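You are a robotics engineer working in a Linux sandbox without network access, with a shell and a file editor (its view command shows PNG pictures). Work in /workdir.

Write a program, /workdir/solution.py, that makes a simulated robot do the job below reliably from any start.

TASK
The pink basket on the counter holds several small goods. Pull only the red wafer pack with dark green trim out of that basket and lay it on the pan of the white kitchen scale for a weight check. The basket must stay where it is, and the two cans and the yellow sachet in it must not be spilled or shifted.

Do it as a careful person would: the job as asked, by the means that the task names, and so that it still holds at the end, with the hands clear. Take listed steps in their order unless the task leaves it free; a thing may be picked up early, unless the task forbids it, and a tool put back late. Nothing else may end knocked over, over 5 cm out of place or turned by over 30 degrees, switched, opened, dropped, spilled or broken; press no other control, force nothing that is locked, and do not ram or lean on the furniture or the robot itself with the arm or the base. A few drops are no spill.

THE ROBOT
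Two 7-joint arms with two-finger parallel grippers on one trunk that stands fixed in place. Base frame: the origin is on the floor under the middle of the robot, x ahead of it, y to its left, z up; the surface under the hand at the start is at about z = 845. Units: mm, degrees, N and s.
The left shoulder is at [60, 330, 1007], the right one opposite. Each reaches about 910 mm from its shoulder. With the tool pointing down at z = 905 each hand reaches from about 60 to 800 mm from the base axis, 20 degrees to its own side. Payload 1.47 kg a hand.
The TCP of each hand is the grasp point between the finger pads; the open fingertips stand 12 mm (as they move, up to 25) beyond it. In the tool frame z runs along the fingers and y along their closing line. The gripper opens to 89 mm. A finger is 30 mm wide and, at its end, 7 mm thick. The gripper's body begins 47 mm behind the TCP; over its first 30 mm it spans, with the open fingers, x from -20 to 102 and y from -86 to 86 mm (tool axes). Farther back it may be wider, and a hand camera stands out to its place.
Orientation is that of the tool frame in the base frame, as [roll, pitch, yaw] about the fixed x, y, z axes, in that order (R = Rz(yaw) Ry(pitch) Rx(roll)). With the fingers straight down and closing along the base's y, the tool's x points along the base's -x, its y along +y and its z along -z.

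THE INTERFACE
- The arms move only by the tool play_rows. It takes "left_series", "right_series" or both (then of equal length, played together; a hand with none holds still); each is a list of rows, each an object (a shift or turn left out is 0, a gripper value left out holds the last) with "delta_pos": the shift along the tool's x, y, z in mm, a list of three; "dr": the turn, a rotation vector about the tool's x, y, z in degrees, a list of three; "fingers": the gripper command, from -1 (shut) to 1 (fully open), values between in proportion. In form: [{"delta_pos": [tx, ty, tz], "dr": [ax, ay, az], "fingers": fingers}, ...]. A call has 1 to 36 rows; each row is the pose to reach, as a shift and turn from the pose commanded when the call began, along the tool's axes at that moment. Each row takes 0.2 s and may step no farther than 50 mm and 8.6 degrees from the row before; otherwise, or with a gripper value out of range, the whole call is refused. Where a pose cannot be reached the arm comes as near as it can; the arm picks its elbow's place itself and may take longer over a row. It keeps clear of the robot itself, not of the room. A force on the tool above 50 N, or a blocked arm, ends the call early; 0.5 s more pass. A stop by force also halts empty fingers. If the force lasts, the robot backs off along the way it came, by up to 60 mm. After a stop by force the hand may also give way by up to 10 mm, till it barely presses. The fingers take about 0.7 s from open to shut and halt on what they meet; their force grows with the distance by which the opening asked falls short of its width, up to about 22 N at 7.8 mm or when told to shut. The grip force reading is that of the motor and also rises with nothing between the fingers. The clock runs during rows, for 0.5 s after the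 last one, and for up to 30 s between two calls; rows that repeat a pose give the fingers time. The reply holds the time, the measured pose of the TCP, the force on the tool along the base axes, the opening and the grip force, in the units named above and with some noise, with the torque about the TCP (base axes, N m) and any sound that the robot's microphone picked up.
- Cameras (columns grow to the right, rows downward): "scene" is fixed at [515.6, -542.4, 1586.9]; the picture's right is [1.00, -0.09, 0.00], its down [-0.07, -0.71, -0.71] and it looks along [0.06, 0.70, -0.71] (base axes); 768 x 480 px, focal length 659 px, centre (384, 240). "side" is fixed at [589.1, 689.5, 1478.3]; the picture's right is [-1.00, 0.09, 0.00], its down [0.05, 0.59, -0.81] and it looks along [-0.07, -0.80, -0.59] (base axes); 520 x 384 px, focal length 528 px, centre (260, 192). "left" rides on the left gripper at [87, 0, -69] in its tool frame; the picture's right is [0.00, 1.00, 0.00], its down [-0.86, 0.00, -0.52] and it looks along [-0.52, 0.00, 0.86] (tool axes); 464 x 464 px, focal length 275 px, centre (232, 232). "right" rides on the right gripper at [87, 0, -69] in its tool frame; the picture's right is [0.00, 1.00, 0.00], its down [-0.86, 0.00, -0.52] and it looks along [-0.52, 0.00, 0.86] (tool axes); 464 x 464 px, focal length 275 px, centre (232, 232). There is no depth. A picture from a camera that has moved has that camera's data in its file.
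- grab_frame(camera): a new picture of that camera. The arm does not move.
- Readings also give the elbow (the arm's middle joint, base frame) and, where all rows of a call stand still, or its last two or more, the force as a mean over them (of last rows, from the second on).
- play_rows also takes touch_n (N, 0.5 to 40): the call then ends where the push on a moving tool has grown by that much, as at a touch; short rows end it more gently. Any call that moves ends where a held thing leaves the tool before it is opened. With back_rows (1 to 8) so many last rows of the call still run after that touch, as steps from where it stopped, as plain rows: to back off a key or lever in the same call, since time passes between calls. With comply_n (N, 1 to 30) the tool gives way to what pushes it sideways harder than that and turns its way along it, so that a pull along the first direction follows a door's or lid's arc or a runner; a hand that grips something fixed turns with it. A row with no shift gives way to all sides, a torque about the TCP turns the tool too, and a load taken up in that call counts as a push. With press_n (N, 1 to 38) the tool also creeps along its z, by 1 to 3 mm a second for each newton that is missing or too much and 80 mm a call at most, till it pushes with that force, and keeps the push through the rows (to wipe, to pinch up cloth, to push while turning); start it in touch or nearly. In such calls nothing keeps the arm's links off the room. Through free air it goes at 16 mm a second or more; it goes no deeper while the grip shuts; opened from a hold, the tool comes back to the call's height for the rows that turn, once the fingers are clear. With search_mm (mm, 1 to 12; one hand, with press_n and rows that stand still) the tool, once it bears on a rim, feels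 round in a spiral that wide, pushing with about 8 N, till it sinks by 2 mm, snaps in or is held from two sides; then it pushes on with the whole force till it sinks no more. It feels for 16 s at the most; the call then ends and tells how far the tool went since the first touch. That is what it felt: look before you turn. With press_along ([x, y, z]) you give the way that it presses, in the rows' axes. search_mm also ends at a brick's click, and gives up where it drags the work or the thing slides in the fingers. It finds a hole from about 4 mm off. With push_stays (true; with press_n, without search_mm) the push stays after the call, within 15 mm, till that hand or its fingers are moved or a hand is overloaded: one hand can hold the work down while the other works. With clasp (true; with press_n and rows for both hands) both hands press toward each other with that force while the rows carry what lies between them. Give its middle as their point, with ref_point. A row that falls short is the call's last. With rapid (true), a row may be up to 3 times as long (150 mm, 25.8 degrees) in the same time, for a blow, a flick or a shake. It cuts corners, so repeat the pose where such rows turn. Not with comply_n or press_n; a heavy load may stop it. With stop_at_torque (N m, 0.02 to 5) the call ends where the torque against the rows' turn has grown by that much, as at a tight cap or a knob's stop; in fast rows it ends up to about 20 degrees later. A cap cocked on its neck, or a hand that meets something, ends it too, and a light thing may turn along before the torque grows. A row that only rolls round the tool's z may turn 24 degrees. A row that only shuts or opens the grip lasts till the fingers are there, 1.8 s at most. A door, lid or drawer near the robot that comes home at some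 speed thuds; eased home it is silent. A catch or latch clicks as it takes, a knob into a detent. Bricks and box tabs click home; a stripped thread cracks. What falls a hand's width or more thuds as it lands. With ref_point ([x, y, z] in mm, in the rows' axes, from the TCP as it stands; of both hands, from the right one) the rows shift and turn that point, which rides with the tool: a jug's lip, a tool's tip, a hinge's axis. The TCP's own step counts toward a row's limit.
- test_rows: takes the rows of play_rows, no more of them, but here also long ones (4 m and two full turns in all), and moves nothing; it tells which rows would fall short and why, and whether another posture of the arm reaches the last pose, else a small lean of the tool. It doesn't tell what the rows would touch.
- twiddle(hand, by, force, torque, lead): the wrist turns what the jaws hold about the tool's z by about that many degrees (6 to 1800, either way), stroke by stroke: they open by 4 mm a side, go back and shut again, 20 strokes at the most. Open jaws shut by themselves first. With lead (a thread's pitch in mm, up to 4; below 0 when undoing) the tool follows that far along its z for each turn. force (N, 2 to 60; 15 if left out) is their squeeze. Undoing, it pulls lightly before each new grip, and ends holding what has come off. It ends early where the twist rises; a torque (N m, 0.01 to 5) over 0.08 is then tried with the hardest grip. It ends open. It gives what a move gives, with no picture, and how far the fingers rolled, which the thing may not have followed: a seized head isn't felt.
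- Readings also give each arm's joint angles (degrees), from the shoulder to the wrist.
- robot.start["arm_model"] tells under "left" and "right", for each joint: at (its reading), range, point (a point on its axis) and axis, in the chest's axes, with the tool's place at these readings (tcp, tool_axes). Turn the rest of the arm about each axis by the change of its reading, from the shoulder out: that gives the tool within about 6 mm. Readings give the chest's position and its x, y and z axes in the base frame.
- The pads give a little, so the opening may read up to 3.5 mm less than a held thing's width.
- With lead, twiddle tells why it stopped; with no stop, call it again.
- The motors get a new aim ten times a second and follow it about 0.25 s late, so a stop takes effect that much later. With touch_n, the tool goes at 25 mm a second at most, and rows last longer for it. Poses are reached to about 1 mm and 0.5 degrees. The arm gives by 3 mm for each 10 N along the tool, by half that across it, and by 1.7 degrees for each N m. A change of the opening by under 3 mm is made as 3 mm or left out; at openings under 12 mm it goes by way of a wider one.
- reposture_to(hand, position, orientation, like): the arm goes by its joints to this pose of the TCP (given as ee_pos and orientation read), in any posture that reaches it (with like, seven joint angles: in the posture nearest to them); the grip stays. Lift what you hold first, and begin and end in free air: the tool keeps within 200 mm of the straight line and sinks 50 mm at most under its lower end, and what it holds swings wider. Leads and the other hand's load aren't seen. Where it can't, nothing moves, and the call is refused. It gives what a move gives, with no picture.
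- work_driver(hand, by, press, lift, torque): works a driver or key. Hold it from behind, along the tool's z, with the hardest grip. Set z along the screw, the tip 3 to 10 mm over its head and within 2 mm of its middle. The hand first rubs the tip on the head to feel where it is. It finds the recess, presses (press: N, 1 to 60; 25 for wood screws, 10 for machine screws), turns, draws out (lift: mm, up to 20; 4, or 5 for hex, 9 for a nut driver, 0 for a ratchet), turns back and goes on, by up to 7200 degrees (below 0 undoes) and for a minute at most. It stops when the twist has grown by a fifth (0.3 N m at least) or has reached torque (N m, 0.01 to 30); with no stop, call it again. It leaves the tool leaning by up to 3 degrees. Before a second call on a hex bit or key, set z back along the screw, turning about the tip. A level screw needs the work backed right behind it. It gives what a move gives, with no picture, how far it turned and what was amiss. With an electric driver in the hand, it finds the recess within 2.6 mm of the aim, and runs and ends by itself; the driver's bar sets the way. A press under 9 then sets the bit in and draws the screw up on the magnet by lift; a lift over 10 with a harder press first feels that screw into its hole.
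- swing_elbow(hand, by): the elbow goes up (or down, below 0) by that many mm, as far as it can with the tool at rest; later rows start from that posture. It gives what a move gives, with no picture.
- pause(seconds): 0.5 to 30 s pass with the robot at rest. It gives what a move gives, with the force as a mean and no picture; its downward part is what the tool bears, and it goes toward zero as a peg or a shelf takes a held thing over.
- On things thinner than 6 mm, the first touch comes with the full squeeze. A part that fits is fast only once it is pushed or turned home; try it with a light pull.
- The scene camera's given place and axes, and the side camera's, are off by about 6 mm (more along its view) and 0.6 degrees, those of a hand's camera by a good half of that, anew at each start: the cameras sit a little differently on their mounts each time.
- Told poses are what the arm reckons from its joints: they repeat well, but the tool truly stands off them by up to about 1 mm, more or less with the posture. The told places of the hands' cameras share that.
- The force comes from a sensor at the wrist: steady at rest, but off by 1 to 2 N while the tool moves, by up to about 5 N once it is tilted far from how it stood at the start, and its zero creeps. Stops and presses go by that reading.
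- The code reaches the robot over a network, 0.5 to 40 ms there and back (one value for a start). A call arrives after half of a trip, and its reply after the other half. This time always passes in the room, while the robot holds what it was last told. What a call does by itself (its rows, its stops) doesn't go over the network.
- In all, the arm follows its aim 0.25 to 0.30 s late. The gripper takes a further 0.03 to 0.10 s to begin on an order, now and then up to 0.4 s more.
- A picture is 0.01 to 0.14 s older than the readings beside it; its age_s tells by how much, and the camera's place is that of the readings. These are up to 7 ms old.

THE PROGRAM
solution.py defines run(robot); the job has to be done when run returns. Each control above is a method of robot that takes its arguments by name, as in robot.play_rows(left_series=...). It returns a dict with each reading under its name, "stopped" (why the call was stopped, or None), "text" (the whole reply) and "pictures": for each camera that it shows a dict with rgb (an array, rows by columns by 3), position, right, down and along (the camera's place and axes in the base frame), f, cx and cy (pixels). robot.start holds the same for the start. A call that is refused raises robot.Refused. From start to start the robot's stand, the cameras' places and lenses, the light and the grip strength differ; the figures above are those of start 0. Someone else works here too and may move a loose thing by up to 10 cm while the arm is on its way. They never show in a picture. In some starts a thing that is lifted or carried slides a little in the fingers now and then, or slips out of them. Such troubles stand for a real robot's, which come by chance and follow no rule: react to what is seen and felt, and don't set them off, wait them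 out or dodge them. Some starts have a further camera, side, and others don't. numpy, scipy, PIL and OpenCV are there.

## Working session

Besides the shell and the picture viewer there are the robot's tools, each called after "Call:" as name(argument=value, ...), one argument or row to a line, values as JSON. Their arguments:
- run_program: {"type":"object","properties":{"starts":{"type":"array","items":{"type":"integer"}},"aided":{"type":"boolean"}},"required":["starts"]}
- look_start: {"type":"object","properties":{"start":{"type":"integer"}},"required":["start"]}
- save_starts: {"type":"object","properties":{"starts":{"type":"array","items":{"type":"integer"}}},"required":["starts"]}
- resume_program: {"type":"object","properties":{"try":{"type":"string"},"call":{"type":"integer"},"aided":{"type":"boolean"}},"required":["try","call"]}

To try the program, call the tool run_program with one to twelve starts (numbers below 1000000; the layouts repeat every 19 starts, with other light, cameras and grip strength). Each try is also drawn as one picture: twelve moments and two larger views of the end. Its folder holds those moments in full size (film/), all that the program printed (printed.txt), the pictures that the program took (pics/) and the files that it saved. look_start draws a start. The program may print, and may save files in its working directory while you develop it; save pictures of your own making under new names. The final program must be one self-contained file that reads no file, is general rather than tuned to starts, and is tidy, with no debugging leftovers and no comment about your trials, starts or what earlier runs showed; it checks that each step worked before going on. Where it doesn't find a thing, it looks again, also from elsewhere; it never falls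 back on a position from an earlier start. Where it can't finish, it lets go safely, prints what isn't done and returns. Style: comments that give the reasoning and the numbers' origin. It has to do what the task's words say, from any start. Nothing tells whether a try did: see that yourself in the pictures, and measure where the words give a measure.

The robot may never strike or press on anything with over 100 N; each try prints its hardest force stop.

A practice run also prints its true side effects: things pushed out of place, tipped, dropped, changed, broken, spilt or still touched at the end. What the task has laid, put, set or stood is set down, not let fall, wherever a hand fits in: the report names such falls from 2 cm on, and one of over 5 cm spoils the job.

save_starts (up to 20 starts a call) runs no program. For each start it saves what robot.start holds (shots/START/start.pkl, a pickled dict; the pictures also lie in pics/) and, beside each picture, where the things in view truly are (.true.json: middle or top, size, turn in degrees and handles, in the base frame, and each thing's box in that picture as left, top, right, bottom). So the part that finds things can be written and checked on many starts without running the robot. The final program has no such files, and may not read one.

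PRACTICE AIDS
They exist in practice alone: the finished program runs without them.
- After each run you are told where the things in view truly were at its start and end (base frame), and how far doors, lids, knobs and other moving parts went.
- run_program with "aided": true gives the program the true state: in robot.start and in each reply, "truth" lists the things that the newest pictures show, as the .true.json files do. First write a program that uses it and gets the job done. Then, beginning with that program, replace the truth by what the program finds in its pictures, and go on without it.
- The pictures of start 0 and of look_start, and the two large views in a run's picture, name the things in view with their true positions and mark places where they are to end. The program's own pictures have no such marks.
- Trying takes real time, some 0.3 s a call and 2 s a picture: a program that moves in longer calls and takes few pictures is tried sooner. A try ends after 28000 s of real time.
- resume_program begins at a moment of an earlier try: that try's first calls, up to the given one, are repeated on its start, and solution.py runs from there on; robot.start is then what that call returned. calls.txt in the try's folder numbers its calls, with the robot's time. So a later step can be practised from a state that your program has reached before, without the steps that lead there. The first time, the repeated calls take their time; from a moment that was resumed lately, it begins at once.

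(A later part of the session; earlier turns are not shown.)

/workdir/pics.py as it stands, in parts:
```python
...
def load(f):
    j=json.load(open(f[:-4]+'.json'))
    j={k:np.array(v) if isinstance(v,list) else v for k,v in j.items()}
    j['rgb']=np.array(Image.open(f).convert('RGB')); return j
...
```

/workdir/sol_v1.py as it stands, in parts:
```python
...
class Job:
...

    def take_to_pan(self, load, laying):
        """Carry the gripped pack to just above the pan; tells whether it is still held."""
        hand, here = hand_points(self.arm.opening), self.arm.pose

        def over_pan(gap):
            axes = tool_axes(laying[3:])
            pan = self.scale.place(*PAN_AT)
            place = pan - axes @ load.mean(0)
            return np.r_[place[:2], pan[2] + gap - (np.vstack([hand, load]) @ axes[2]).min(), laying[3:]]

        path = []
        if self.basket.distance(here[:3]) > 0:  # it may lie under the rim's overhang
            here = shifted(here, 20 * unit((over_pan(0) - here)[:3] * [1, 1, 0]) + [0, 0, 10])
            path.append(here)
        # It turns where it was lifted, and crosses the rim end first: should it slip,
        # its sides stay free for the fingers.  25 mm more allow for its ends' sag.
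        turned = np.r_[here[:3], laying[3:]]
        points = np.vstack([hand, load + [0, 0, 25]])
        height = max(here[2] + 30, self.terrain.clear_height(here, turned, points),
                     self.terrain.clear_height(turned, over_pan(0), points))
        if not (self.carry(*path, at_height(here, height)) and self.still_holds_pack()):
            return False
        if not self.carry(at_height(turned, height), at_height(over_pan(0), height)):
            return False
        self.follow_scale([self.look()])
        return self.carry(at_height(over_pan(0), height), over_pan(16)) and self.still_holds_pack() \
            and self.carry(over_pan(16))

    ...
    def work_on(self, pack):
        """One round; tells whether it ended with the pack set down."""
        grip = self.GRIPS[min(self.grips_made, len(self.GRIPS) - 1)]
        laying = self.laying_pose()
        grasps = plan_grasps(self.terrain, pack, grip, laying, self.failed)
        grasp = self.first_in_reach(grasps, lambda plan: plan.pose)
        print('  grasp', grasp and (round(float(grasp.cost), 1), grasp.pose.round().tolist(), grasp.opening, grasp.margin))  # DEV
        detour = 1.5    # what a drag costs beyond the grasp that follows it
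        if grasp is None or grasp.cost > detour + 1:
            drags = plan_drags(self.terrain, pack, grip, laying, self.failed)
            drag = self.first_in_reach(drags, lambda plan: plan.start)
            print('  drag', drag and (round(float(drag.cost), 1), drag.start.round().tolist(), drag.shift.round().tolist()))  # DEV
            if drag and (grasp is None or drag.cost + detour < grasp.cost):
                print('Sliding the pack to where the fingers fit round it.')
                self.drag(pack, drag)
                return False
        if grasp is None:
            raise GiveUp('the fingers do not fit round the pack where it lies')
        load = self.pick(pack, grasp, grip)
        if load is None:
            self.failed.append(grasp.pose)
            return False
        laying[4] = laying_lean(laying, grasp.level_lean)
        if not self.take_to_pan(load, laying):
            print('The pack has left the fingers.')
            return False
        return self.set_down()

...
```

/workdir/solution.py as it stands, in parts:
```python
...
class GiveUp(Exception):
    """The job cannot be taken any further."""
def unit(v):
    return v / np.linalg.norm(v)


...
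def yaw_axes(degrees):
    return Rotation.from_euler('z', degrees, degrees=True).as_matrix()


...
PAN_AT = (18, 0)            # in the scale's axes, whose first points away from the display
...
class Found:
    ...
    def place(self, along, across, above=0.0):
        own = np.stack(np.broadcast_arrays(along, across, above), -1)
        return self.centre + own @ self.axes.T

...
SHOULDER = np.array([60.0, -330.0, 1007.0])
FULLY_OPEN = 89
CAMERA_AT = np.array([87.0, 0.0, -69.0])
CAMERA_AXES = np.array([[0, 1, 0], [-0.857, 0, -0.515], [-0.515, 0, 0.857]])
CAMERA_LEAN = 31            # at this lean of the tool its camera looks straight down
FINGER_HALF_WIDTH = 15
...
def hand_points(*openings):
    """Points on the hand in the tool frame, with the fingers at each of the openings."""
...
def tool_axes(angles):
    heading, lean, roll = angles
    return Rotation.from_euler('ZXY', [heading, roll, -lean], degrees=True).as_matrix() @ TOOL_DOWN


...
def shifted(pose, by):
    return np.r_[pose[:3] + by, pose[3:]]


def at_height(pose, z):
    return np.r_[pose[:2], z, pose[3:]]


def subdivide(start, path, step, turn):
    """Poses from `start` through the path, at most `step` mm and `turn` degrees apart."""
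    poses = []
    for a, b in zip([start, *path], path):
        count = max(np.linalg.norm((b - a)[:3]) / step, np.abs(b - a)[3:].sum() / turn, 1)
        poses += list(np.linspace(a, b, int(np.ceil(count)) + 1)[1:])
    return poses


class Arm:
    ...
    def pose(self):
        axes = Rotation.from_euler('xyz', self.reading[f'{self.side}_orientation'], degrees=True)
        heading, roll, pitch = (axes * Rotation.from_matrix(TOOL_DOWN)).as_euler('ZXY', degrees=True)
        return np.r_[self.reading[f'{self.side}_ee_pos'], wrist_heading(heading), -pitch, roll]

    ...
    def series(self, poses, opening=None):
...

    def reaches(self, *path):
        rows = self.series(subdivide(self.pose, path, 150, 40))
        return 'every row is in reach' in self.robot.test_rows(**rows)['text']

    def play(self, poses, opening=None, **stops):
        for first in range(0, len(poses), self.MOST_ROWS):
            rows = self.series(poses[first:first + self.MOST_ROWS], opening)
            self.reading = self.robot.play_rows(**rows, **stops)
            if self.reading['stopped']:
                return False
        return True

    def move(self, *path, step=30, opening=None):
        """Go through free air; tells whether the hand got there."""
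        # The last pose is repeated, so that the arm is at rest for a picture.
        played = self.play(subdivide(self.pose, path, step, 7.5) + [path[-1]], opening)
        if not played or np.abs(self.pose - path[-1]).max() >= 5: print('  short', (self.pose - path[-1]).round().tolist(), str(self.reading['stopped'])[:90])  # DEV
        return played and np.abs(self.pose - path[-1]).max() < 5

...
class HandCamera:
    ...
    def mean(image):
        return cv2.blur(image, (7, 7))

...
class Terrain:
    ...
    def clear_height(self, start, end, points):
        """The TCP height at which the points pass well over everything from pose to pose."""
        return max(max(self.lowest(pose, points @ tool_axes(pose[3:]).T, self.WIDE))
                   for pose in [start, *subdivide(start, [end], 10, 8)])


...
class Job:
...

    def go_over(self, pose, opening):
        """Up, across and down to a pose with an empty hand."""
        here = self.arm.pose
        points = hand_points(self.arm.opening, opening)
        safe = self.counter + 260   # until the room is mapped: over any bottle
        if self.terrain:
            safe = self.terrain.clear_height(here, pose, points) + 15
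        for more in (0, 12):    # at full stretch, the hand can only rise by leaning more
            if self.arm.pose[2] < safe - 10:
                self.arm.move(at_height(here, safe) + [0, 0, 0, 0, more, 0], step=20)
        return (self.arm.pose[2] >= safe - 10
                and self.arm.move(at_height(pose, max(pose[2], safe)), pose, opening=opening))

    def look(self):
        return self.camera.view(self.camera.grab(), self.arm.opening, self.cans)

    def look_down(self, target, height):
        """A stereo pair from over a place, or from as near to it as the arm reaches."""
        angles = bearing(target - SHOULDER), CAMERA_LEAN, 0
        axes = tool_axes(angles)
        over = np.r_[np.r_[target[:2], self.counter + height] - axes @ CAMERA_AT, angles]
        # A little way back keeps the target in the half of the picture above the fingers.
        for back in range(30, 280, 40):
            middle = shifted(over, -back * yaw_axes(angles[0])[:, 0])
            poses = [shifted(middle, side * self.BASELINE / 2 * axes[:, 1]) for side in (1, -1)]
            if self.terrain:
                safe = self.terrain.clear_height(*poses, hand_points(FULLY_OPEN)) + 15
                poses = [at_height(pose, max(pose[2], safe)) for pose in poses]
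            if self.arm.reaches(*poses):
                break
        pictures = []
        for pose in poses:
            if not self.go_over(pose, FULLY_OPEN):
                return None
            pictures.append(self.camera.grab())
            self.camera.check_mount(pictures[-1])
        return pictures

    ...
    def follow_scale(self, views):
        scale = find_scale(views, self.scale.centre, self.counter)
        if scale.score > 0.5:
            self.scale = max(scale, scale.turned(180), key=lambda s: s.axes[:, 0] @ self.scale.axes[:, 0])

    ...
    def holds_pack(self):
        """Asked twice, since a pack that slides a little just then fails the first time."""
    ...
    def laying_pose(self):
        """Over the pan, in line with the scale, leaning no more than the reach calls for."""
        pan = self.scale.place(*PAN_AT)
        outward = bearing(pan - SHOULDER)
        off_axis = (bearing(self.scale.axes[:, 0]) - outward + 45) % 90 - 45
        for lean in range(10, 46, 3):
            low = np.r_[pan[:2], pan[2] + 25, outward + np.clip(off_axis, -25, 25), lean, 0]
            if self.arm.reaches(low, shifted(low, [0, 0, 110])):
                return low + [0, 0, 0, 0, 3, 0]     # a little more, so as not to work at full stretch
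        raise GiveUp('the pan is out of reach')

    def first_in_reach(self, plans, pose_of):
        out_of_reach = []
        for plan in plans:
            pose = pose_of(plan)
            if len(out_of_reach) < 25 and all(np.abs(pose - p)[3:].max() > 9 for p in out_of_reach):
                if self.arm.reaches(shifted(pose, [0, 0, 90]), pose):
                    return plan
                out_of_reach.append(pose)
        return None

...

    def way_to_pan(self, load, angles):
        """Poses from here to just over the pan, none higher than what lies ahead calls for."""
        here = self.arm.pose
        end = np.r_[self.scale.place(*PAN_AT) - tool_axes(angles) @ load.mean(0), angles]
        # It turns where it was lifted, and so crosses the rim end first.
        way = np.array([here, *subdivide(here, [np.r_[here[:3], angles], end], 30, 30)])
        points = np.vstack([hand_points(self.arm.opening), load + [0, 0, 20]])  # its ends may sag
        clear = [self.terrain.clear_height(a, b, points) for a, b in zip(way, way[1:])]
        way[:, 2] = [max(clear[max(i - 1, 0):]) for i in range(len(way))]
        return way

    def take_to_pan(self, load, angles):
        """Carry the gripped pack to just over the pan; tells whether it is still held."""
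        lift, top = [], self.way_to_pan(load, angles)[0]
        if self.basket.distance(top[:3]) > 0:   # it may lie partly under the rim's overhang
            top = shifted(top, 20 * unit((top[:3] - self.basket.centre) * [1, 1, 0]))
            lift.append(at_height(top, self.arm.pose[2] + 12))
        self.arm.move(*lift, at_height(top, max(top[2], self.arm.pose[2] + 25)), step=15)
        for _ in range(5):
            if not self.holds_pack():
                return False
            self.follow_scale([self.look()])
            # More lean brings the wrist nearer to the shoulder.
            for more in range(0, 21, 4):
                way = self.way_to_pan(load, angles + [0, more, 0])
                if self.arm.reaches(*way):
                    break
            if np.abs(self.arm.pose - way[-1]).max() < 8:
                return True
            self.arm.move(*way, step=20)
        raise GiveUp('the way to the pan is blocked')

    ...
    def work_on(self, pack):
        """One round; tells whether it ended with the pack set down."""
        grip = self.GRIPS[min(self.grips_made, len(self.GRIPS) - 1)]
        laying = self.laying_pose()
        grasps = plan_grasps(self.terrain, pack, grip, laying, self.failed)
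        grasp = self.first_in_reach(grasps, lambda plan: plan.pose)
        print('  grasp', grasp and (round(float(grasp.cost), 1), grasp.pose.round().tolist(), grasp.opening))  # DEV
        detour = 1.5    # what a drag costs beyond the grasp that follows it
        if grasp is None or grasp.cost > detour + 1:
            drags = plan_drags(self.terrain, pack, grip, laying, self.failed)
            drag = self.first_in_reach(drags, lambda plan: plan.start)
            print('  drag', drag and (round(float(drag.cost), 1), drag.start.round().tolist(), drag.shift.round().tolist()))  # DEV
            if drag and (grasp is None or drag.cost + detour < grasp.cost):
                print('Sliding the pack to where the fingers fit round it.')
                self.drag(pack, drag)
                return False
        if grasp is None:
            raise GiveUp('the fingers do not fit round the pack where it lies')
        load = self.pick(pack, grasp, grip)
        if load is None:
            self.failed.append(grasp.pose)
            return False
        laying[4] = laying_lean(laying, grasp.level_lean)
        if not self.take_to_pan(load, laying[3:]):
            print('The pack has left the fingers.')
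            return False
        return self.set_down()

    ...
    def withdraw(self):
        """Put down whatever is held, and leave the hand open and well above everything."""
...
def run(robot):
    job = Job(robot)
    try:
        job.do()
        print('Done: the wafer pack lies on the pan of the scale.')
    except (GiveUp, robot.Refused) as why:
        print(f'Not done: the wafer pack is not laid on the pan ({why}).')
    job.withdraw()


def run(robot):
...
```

Call:
resume_program(
  try="023_start34",
  call=57,
)

```text
start 34: the program ran to its end; ended at 73 s after 4 calls; force stops 0; side effects: none; picture: runs/024_start34/film.png
truly, at the start (base frame, mm): wafer pack middle [505.0, 18.0, 859.0], turned -90.0 degrees; kitchen scale pan top [773.0, -50.0, 863.0], turned -90.0 degrees; liver spread can middle [455.0, 110.0, 867.0], turned -90.0 degrees; mango drink sachet middle [505.0, -88.0, 853.0], turned -90.0 degrees; meat loaf can middle [560.0, 113.0, 891.0], turned -90.0 degrees; pink basket middle [505.0, 0.0, 879.0], turned -90.0 degrees; refill bottle cap middle [700.0, 225.0, 1033.0], turned -90.0 degrees; fish sauce cap middle [690.0, -230.0, 1011.0], turned -50.0 degrees; soy sauce cap middle [680.0, -315.0, 1033.0], turned -160.0 degrees; empty refill bottle middle [700.0, 225.0, 942.0], turned -90.0 degrees; fish sauce bottle middle [690.0, -230.0, 930.0], turned -50.0 degrees; soy sauce bottle middle [680.0, -315.0, 942.0], turned -160.0 degrees; kitchen scale tare button middle [669.0, -105.0, 864.0], slid to -0.0 (shut 0.0, open 2.0); soy sauce cap middle [695.0, -400.0, 1033.0], turned 70.0 degrees
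truly, at the end (base frame, mm): wafer pack middle [768.0, -48.0, 872.0]; kitchen scale pan top [773.0, -50.0, 863.0], turned -90.0 degrees; liver spread can middle [455.0, 110.0, 867.0], turned -90.0 degrees; mango drink sachet middle [505.0, -88.0, 853.0], turned -90.0 degrees; meat loaf can middle [560.0, 113.0, 891.0], turned -90.0 degrees; pink basket middle [505.0, 0.0, 879.0], turned -90.0 degrees; kitchen scale middle [755.0, -50.0, 854.0], turned -90.0 degrees; fish sauce cap middle [690.0, -230.0, 1011.0], turned -50.0 degrees; kitchen scale tare button middle [669.0, -105.0, 864.0], slid to -0.0 (shut 0.0, open 2.0); rice scoop middle [770.0, 110.0, 866.0], turned 2.0 degrees; fish sauce bottle middle [690.0, -230.0, 930.0], turned -50.0 degrees; sponge middle [860.0, -185.0, 861.0], turned 0.0 degrees; refill bottle cap middle [700.0, 225.0, 1033.0], turned -90.0 degrees; soy sauce cap middle [680.0, -315.0, 1033.0], turned -160.0 degrees; weighing bowl middle [1020.0, -60.0, 879.0], turned -90.0 degrees; tuna can middle [810.0, -295.0, 893.0], turned -165.0 degrees
truly, parts that move: kitchen scale tare button slides from 0 (shut) to 2 (open) mm: -0 at the start, -0 to -0 on the way, -0 at the end; left counter cupboard door turns from 0 (shut) to 108 (open) degrees: 0 at the start, 0 to 0 on the way, 0 at the end
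t: 71.6
left_ee_pos: [299.7, 450.3, 1179.3]
left_orientation: [180.0, -0.1, 180.0]
left_force: [-0.4, -0.4, 0.5]
left_mean force: [-0.37, -0.44, 0.33]
left_ft_torque: [0.06, -0.05, 0.0]
left_width: 88.8
left_gripper_force: 0.1
left_joint angles: [55.2, -56.1, -33.4, 109.3, -31.2, 118.1, -160.8]
left [25.6, 59.8, -16.6, 22.8, 14.5, 67.2, 0.2] [318.0, -222.8, 1111.1]
[ 803.  -34. 1062.   19.   31.    0.]
right hand would fall short: row 1, 2 (row 1: joint 4 at its end (1 is at the shoulder); short by 88.0 mm and 2.0 degrees; another posture of the arm reaches the last pose)
right hand would fall short: row 1 (row 1: joint 4 at its end (1 is at the shoulder); short by 109.0 mm and 3.0 degrees; another posture of the arm reaches the last pose)
right hand would fall short: row 1, 2 (row 1: joint 4 at its end (1 is at the shoulder); short by 57.0 mm and 3.0 degrees; another posture of the arm reaches the last pose)
  short [186.0, 79.0, 1.0, -6.0, 0.0, 0.0] None
t: 72.5
left_ee_pos: [299.6, 450.4, 1179.3]
left_orientation: [180.0, -0.1, -179.9]
left_force: [-0.2, -0.6, 0.2]
left_ft_torque: [0.09, -0.04, 0.0]
left_width: 88.8
left_gripper_force: 0.0
left_joint angles: [55.2, -56.1, -33.4, 109.3, -31.2, 118.1, -160.8]
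left_elbow: [-40.9, 526.1, 1206.9]
right_ee_pos: [785.7, -41.4, 1062.8]
right_orientation: [-180.0, -31.2, 19.3]
right_force: [0.0, 0.2, -0.6]
right_ft_torque: [0.0, -0.02, -0.04]
right_width: 88.8
right_gripper_force: 0.0
right_joint angles: [20.2, 73.0, -24.4, -4.2, 23.6, 79.8, 2.6]
right_elbow: [344.0, -249.1, 1047.1]
right hand out of  [20.2, 73.0, -24.4, -4.2, 23.6, 79.8, 2.6] [344.0, -249.1, 1047.1]
```

```bash
cd /workdir && cp sol_v2.py solution.py && python3 - <<'E'
s=open('solution.py').read()
def rep(a,b):
    global s
    assert s.count(a)==1,(s.count(a),a)
    s=s.replace(a,b)
def between(a,b,new):
    global s
    i=s.index(a); j=s.index(b,i)
    s=s[:i]+new+s[j:]
between("    def reaches(self, *path):","    def play(self",'''    def reaches(self, *path):
        """With 15 mm to spare: at full stretch the elbow can snap through and stay stuck."""
        wrists = (pose[:3] + tool_axes(pose[3:]) @ WRIST_AT for pose in path)
        path = [shifted(pose, 15 * unit(wrist - SHOULDER)) for pose, wrist in zip(path, wrists)]
        rows = self.series(subdivide(self.pose, path, 150, 40))
        return 'every row is in reach' in self.robot.test_rows(**rows)['text']

    def first_in_reach(self, paths):
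        return next((path for path in paths if self.reaches(*path)), None)

''')
rep("""FULLY_OPEN = 89
""","""WRIST_AT = np.array([0.0, 0.0, -270.0])     # this and the next ones are in the tool frame
""")
rep("""CAMERA_LEAN = 31 ""","""FULLY_OPEN = 89
CAMERA_LEAN = 31 """)
rep("""def subdivide(start,""",'''def leaning_more(pose):
    """The pose at ever more lean, which brings a far wrist nearer to the shoulder."""
    return [pose + [0, 0, 0, 0, more, 0] for more in range(0, 25, 3)]


def subdivide(start,''')
between("    def go_over(self, pose, opening):","    def look(self):",'''    def rise_to(self, z):
        here = self.arm.pose
        if here[2] > z - 10:
            return True
        up = self.arm.first_in_reach([pose] for pose in leaning_more(at_height(here, z)))
        return bool(up) and self.arm.move(*up, step=20)

    def go_over(self, pose, opening):
        """Up, across and down to a pose with an empty hand."""
        safe = self.counter + 260   # until the room is mapped: over any bottle
        if self.terrain:
            safe = self.terrain.clear_height(self.arm.pose, pose, hand_points(self.arm.opening, opening)) + 15
        if not self.rise_to(safe):
            return False
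        above = at_height(pose, max(pose[2], safe))
        path = self.arm.first_in_reach([top, pose] for top in leaning_more(above))
        return bool(path) and self.arm.move(*path, opening=opening)

''')
between("        # A little way back keeps the target","        pictures = []\n        for pose in poses:",'''
        def pair(back):
            middle = shifted(over, -back * yaw_axes(angles[0])[:, 0])
            poses = [shifted(middle, side * self.BASELINE / 2 * axes[:, 1]) for side in (1, -1)]
            safe = self.terrain.clear_height(*poses, hand_points(FULLY_OPEN)) + 15 if self.terrain else 0
            return [at_height(pose, max(pose[2], safe)) for pose in poses]

        # A little way back keeps the target in the half of the picture above the fingers.
        poses = self.arm.first_in_reach(map(pair, range(30, 280, 40)))
        if not poses:
            return None
''')
between("        for lean in range(10, 46, 3):","    def first_in_reach(self, plans, pose_of):",'''        upright = np.r_[pan[:2], pan[2] + 60, outward + np.clip(off_axis, -25, 25), 15, 0]
        path = self.arm.first_in_reach([pose] for pose in leaning_more(upright))
        if not path:
            raise GiveUp('the pan is out of reach')
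        return path[0]

''')
rep("def first_in_reach(self, plans, pose_of):","def cheapest_in_reach(self, plans, pose_of):")
rep("grasp = self.first_in_reach(","grasp = self.cheapest_in_reach(")
rep("drag = self.first_in_reach(","drag = self.cheapest_in_reach(")
between("    def way_to_pan(self, load, angles):","        # It turns where it was lifted",'''    def way_to_pan(self, load, laying):
        """Poses from here to just over the pan, none higher than what lies ahead calls for."""
        here, angles = self.arm.pose, laying[3:]
        end = np.r_[self.scale.place(*PAN_AT) - tool_axes(angles) @ load.mean(0), angles]
''')
rep("def take_to_pan(self, load, angles):","def take_to_pan(self, load, laying):")
rep("self.way_to_pan(load, angles)[0]","self.way_to_pan(load, laying)[0]")
rep("self.take_to_pan(load, laying[3:])","self.take_to_pan(load, laying)")
between("        for _ in range(5):\n            if not self.holds_pack():","            if np.abs(self.arm.pose - way[-1])",'''        for _ in range(8):  # each time that the pack slides in the fingers, the arm stops
            if not self.holds_pack():
                return False
            self.follow_scale([self.look()])
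            way = self.arm.first_in_reach(self.way_to_pan(load, pose) for pose in leaning_more(laying))
            if way is None:
                break
''')
rep("""        here = self.arm.pose
        self.arm.move(at_height(here, max(here[2], self.counter + 220)), step=20)
""","""        self.rise_to(self.counter + 200)
""")
rep("""        return played and np.abs""","""        self.j4 = min(getattr(self, 'j4', 999), self.reading[f'{self.side}_joint angles'][3])  # DEV
        return played and np.abs""")
rep("""    job.withdraw()
""","""    job.withdraw()
    print('least j4', job.arm.j4)  # DEV
""")
open('solution.py','w').write(s)
E
python3 -c "import solution" && sed -n '/^class Job/,/def views/p' solution.py
```

```text
class Job:
    ROUNDS = 14
    # The pack is a soft pouch that gives no force to go by: it holds once pinched to
    # under half its width.  The crease stays, so each new grip has to be narrower.
    GRIPS = (20, 14, 9, 4, 0)
    OVERVIEW, CLOSE_UP = 455, 325   # camera heights above the counter
    BASELINE = 80

    def __init__(self, robot):
        self.robot, self.arm, self.camera = robot, Arm(robot, 'right'), HandCamera(robot)
        self.counter = NOMINAL_COUNTER
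        self.basket = self.scale = self.sachet = self.terrain = None
        self.cans, self.clutter = (), np.zeros((0, 3))
        self.grips_made, self.gripping, self.failed = 0, False, []

    # -- moving and looking

    def rise_to(self, z):
        here = self.arm.pose
        if here[2] > z - 10:
            return True
        up = self.arm.first_in_reach([pose] for pose in leaning_more(at_height(here, z)))
        return bool(up) and self.arm.move(*up, step=20)

    def go_over(self, pose, opening):
        """Up, across and down to a pose with an empty hand."""
        safe = self.counter + 260   # until the room is mapped: over any bottle
        if self.terrain:
            safe = self.terrain.clear_height(self.arm.pose, pose, hand_points(self.arm.opening, opening)) + 15
        if not self.rise_to(safe):
            return False
        above = at_height(pose, max(pose[2], safe))
        path = self.arm.first_in_reach([top, pose] for top in leaning_more(above))
        return bool(path) and self.arm.move(*path, opening=opening)

    def look(self):
        return self.camera.view(self.camera.grab(), self.arm.opening, self.cans)

    def look_down(self, target, height):
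        """A stereo pair from over a place, or from as near to it as the arm reaches."""
        angles = bearing(target - SHOULDER), CAMERA_LEAN, 0
        axes = tool_axes(angles)
        over = np.r_[np.r_[target[:2], self.counter + height] - axes @ CAMERA_AT, angles]

        def pair(back):
            middle = shifted(over, -back * yaw_axes(angles[0])[:, 0])
            poses = [shifted(middle, side * self.BASELINE / 2 * axes[:, 1]) for side in (1, -1)]
            safe = self.terrain.clear_height(*poses, hand_points(FULLY_OPEN)) + 15 if self.terrain else 0
            return [at_height(pose, max(pose[2], safe)) for pose in poses]

        # A little way back keeps the target in the half of the picture above the fingers.
        poses = self.arm.first_in_reach(map(pair, range(30, 280, 40)))
        if not poses:
            return None
        pictures = []
        for pose in poses:
            if not self.go_over(pose, FULLY_OPEN):
                return None
            pictures.append(self.camera.grab())
            self.camera.check_mount(pictures[-1])
        return pictures

    def views(self, pictures, cans=()):
```

Call:
run_program(
  starts=[34,46,47,48],
)

```text
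start 34: the program ran to its end; ended at 71 s after 68 calls; force stops 0; side effects: none; picture: runs/025_start34/film.png
truly, at the start (base frame, mm): wafer pack middle [505.0, 18.0, 859.0], turned -90.0 degrees; kitchen scale pan top [773.0, -50.0, 863.0], turned -90.0 degrees; liver spread can middle [455.0, 110.0, 867.0], turned -90.0 degrees; mango drink sachet middle [505.0, -88.0, 853.0], turned -90.0 degrees; meat loaf can middle [560.0, 113.0, 891.0], turned -90.0 degrees; pink basket middle [505.0, 0.0, 879.0], turned -90.0 degrees; refill bottle cap middle [700.0, 225.0, 1033.0], turned -90.0 degrees; fish sauce cap middle [690.0, -230.0, 1011.0], turned -50.0 degrees; soy sauce cap middle [680.0, -315.0, 1033.0], turned -160.0 degrees; empty refill bottle middle [700.0, 225.0, 942.0], turned -90.0 degrees; fish sauce bottle middle [690.0, -230.0, 930.0], turned -50.0 degrees; soy sauce bottle middle [680.0, -315.0, 942.0], turned -160.0 degrees; kitchen scale tare button middle [669.0, -105.0, 864.0], slid to -0.0 (shut 0.0, open 2.0); soy sauce cap middle [695.0, -400.0, 1033.0], turned 70.0 degrees
truly, at the end (base frame, mm): wafer pack middle [768.0, -48.0, 871.0]; kitchen scale pan top [773.0, -50.0, 863.0], turned -90.0 degrees; liver spread can middle [455.0, 110.0, 867.0], turned -90.0 degrees; mango drink sachet middle [505.0, -88.0, 853.0], turned -90.0 degrees; meat loaf can middle [560.0, 113.0, 891.0], turned -90.0 degrees; pink basket middle [505.0, 0.0, 879.0], turned -90.0 degrees; fish sauce cap middle [690.0, -230.0, 1011.0], turned -50.0 degrees; kitchen scale tare button middle [669.0, -105.0, 864.0], slid to -0.0 (shut 0.0, open 2.0); kitchen scale middle [755.0, -50.0, 854.0], turned -90.0 degrees; fish sauce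 bottle middle [690.0, -230.0, 930.0], turned -50.0 degrees; refill bottle cap middle [700.0, 225.0, 1033.0], turned -90.0 degrees; rice scoop middle [770.0, 110.0, 866.0], turned 2.0 degrees; soy sauce cap middle [680.0, -315.0, 1033.0], turned -160.0 degrees; empty refill bottle middle [700.0, 225.0, 942.0], turned -90.0 degrees; sponge middle [860.0, -185.0, 861.0], turned 0.0 degrees; soy sauce bottle middle [680.0, -315.0, 942.0], turned -160.0 degrees
truly, parts that move: kitchen scale tare button slides from 0 (shut) to 2 (open) mm: -0 at the start, -0 to -0 on the way, -0 at the end; left counter cupboard door turns from 0 (shut) to 108 (open) degrees: 0 at the start, 0 to 0 on the way, 0 at the end
Basket at [501.0, 2.0, 910.0], turned 90 degrees; scale at [750.0, -48.0, 860.0], turned -0 degrees.
Wafer pack at [502.0, 19.0, 857.0], turned -91 degrees.
  grasp (0.5, [502.0, 13.0, 876.0, 89.0, 20.0, 0.0], 80)
  recheck [1.3 0.3 0. ] turn 1 score 0.85
  recheck [-0.2 -1.  -0. ] turn 2 score 0.86
  touched True height 878.3 planned 875.9
  held? area 17020 shift 0 match 0.84
  held? area 7764 shift 0 match 0.99
Wafer pack at [765.0, -47.0, 872.0], turned 3 degrees.
Done: the wafer pack lies on the pan of the scale.
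least j4 52.7

start 46: the program ran to its end; ended at 74 s after 69 calls; force stops 0; side effects: none; picture: runs/025_start46/film.png
truly, at the start (base frame, mm): wafer pack middle [505.0, 18.0, 859.0], turned -90.0 degrees; kitchen scale pan top [773.0, -50.0, 863.0], turned -90.0 degrees; liver spread can middle [455.0, 110.0, 867.0], turned -90.0 degrees; mango drink sachet middle [505.0, -88.0, 853.0], turned -90.0 degrees; meat loaf can middle [560.0, 113.0, 891.0], turned -90.0 degrees; pink basket middle [505.0, 0.0, 879.0], turned -90.0 degrees; refill bottle cap middle [700.0, 225.0, 1033.0], turned -90.0 degrees; fish sauce cap middle [690.0, -230.0, 1011.0], turned -50.0 degrees; soy sauce cap middle [680.0, -315.0, 1033.0], turned -160.0 degrees; empty refill bottle middle [700.0, 225.0, 942.0], turned -90.0 degrees; soy sauce cap middle [695.0, -400.0, 1033.0], turned 70.0 degrees; fish sauce bottle middle [690.0, -230.0, 930.0], turned -50.0 degrees; soy sauce bottle middle [680.0, -315.0, 942.0], turned -160.0 degrees
truly, at the end (base frame, mm): wafer pack middle [776.0, -54.0, 872.0]; kitchen scale pan top [773.0, -50.0, 863.0], turned -90.0 degrees; liver spread can middle [455.0, 110.0, 867.0], turned -90.0 degrees; mango drink sachet middle [505.0, -88.0, 853.0], turned -90.0 degrees; meat loaf can middle [560.0, 113.0, 891.0], turned -90.0 degrees; pink basket middle [505.0, 0.0, 879.0], turned -90.0 degrees; fish sauce cap middle [690.0, -230.0, 1011.0], turned -50.0 degrees; kitchen scale tare button middle [669.0, -105.0, 864.0], slid to -0.0 (shut 0.0, open 2.0); kitchen scale middle [755.0, -50.0, 854.0], turned -90.0 degrees; fish sauce bottle middle [690.0, -230.0, 930.0], turned -50.0 degrees; refill bottle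 cap middle [700.0, 225.0, 1033.0], turned -90.0 degrees; rice scoop middle [770.0, 110.0, 866.0], turned 2.0 degrees; soy sauce cap middle [680.0, -315.0, 1033.0], turned -160.0 degrees; empty refill bottle middle [700.0, 225.0, 942.0], turned -90.0 degrees; sponge middle [860.0, -185.0, 861.0], turned 0.0 degrees; soy sauce bottle middle [680.0, -315.0, 942.0], turned -160.0 degrees
truly, parts that move: kitchen scale tare button slides from 0 (shut) to 2 (open) mm: -0 at the start, -0 to -0 on the way, -0 at the end; left counter cupboard door turns from 0 (shut) to 108 (open) degrees: 0 at the start, 0 to 0 on the way, 0 at the end
Basket at [506.0, -1.0, 913.0], turned 90 degrees; scale at [756.0, -51.0, 863.0], turned -0 degrees.
Wafer pack at [507.0, 17.0, 857.0], turned -90 degrees.
  grasp (0.6, [507.0, 23.0, 879.0, -90.0, 20.0, 0.0], 80)
  recheck [-1.2  1.3 -0.1] turn 0 score 0.81
  recheck [0.5 0.1 0. ] turn 0 score 0.67
  touched True height 877.7 planned 879.0
  held? area 6112 shift 0 match 0.85
  held? area 9450 shift 0 match 0.98
Wafer pack at [777.0, -55.0, 876.0], turned 3 degrees.
Done: the wafer pack lies on the pan of the scale.
least j4 52.3

start 47: the program ran to its end; ended at 74 s after 71 calls; force stops 0; side effects: none; picture: runs/025_start47/film.png
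truly, at the start (base frame, mm): wafer pack middle [505.0, 68.0, 859.0], turned -90.0 degrees; kitchen scale pan top [773.0, 0.0, 863.0], turned -90.0 degrees; liver spread can middle [455.0, 160.0, 867.0], turned -90.0 degrees; mango drink sachet middle [505.0, -38.0, 853.0], turned -90.0 degrees; meat loaf can middle [560.0, 163.0, 891.0], turned -90.0 degrees; pink basket middle [505.0, 50.0, 879.0], turned -90.0 degrees; fish sauce cap middle [690.0, -180.0, 1011.0], turned -50.0 degrees; soy sauce cap middle [680.0, -265.0, 1033.0], turned -160.0 degrees; refill bottle cap middle [700.0, 275.0, 1033.0], turned -90.0 degrees; empty refill bottle middle [700.0, 275.0, 942.0], turned -90.0 degrees; soy sauce cap middle [695.0, -350.0, 1033.0], turned 70.0 degrees; fish sauce bottle middle [690.0, -180.0, 930.0], turned -50.0 degrees; soy sauce bottle middle [680.0, -265.0, 942.0], turned -160.0 degrees
truly, at the end (base frame, mm): wafer pack middle [772.0, -1.0, 872.0]; kitchen scale pan top [773.0, 0.0, 863.0], turned -90.0 degrees; liver spread can middle [455.0, 160.0, 867.0], turned -90.0 degrees; mango drink sachet middle [505.0, -38.0, 853.0], turned -90.0 degrees; meat loaf can middle [560.0, 163.0, 891.0], turned -90.0 degrees; pink basket middle [505.0, 50.0, 879.0], turned -90.0 degrees; fish sauce cap middle [690.0, -180.0, 1011.0], turned -50.0 degrees; kitchen scale tare button middle [669.0, -55.0, 864.0], slid to -0.0 (shut 0.0, open 2.0); kitchen scale middle [755.0, 0.0, 854.0], turned -90.0 degrees; fish sauce bottle middle [690.0, -180.0, 930.0], turned -50.0 degrees; soy sauce cap middle [680.0, -265.0, 1033.0], turned -160.0 degrees; refill bottle cap middle [700.0, 275.0, 1033.0], turned -90.0 degrees; rice scoop middle [770.0, 160.0,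 866.0], turned 2.0 degrees; soy sauce bottle middle [680.0, -265.0, 942.0], turned -160.0 degrees; sponge middle [860.0, -135.0, 861.0], turned 0.0 degrees; empty refill bottle middle [700.0, 275.0, 942.0], turned -90.0 degrees
truly, parts that move: kitchen scale tare button slides from 0 (shut) to 2 (open) mm: -0 at the start, -0 to -0 on the way, -0 at the end
Basket at [503.0, 48.0, 914.0], turned 90 degrees; scale at [753.0, -2.0, 864.0], turned -0 degrees.
Wafer pack at [504.0, 65.0, 859.0], turned 90 degrees.
  grasp (0.7, [504.0, 59.0, 880.0, 90.0, 20.0, 0.0], 80)
  recheck [-0.3  2.6 -0. ] turn 1 score 0.99
  recheck [ 0.5 -1.2  0. ] turn 0 score 0.97
  touched True height 878.1 planned 880.1
  held? area 11395 shift 0 match 0.88
  held? area 8696 shift 0 match 1.00
Wafer pack at [770.0, -3.0, 876.0], turned -2 degrees.
Done: the wafer pack lies on the pan of the scale.
least j4 51.7

start 48: the program ran to its end; ended at 75 s after 65 calls; force stops 0; side effects: none; picture: runs/025_start48/film.png
truly, at the start (base frame, mm): wafer pack middle [455.0, 18.0, 859.0], turned -90.0 degrees; kitchen scale pan top [723.0, -50.0, 863.0], turned -90.0 degrees; liver spread can middle [405.0, 110.0, 867.0], turned -90.0 degrees; mango drink sachet middle [455.0, -88.0, 853.0], turned -90.0 degrees; meat loaf can middle [510.0, 113.0, 891.0], turned -90.0 degrees; pink basket middle [455.0, 0.0, 879.0], turned -90.0 degrees; refill bottle cap middle [650.0, 225.0, 1033.0], turned -90.0 degrees; fish sauce cap middle [640.0, -230.0, 1011.0], turned -50.0 degrees; soy sauce cap middle [630.0, -315.0, 1033.0], turned -160.0 degrees; empty refill bottle middle [650.0, 225.0, 942.0], turned -90.0 degrees; fish sauce bottle middle [640.0, -230.0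, 930.0], turned -50.0 degrees; kitchen scale tare button middle [619.0, -105.0, 864.0], slid to -0.0 (shut 0.0, open 2.0); soy sauce bottle middle [630.0, -315.0, 942.0], turned -160.0 degrees; soy sauce cap middle [645.0, -400.0, 1033.0], turned 70.0 degrees; credit slip middle [650.0, 322.0, 846.0], its own corners [[585.0, 286.0, 845.0], [712.0, 282.0, 845.0], [715.0, 358.0, 845.0], [588.0, 362.0, 845.0]], 100% lying open; rice scoop middle [720.0, 110.0, 866.0], turned 2.0 degrees
truly, at the end (base frame, mm): wafer pack middle [720.0, -51.0, 872.0]; kitchen scale pan top [723.0, -50.0, 863.0], turned -90.0 degrees; liver spread can middle [405.0, 110.0, 867.0], turned -90.0 degrees; mango drink sachet middle [455.0, -88.0, 853.0], turned -90.0 degrees; meat loaf can middle [510.0, 113.0, 891.0], turned -90.0 degrees; pink basket middle [455.0, 0.0, 879.0], turned -90.0 degrees; fish sauce cap middle [640.0, -230.0, 1011.0], turned -50.0 degrees; kitchen scale tare button middle [619.0, -105.0, 864.0], slid to -0.0 (shut 0.0, open 2.0); kitchen scale middle [705.0, -50.0, 854.0], turned -90.0 degrees; fish sauce bottle middle [640.0, -230.0, 930.0], turned -50.0 degrees; refill bottle cap middle [650.0, 225.0, 1033.0], turned -90.0 degrees; rice scoop middle [720.0, 110.0, 866.0], turned 2.0 degrees; soy sauce cap middle [630.0, -315.0, 1033.0], turned -160.0 degrees; empty refill bottle middle [650.0, 225.0, 942.0], turned -90.0 degrees; sponge middle [810.0, -185.0, 861.0], turned 0.0 degrees; soy sauce bottle middle [630.0, -315.0, 942.0], turned -160.0 degrees
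truly, parts that move: kitchen scale tare button slides from 0 (shut) to 2 (open) mm: -0 at the start, -0 to -0 on the way, -0 at the end; left counter cupboard door turns from 0 (shut) to 108 (open) degrees: 0 at the start, 0 to 0 on the way, 0 at the end
Basket at [452.0, 0.0, 913.0], turned 90 degrees; scale at [701.0, -49.0, 863.0], turned 0 degrees.
Wafer pack at [453.0, 17.0, 860.0], turned -89 degrees.
  grasp (0.5, [452.0, 23.0, 879.0, -89.0, 20.0, 0.0], 80)
  recheck [ 1.8 -0.3  0. ] turn 0 score 0.84
  recheck [-0.2 -0.2 -0. ] turn 0 score 0.76
  touched True height 878.2 planned 879.1
  held? area 5229 shift 1 match 0.78
  held? area 8086 shift 0 match 0.98
Wafer pack at [717.0, -50.0, 874.0], turned 3 degrees.
Done: the wafer pack lies on the pan of the scale.
least j4 62.5
```

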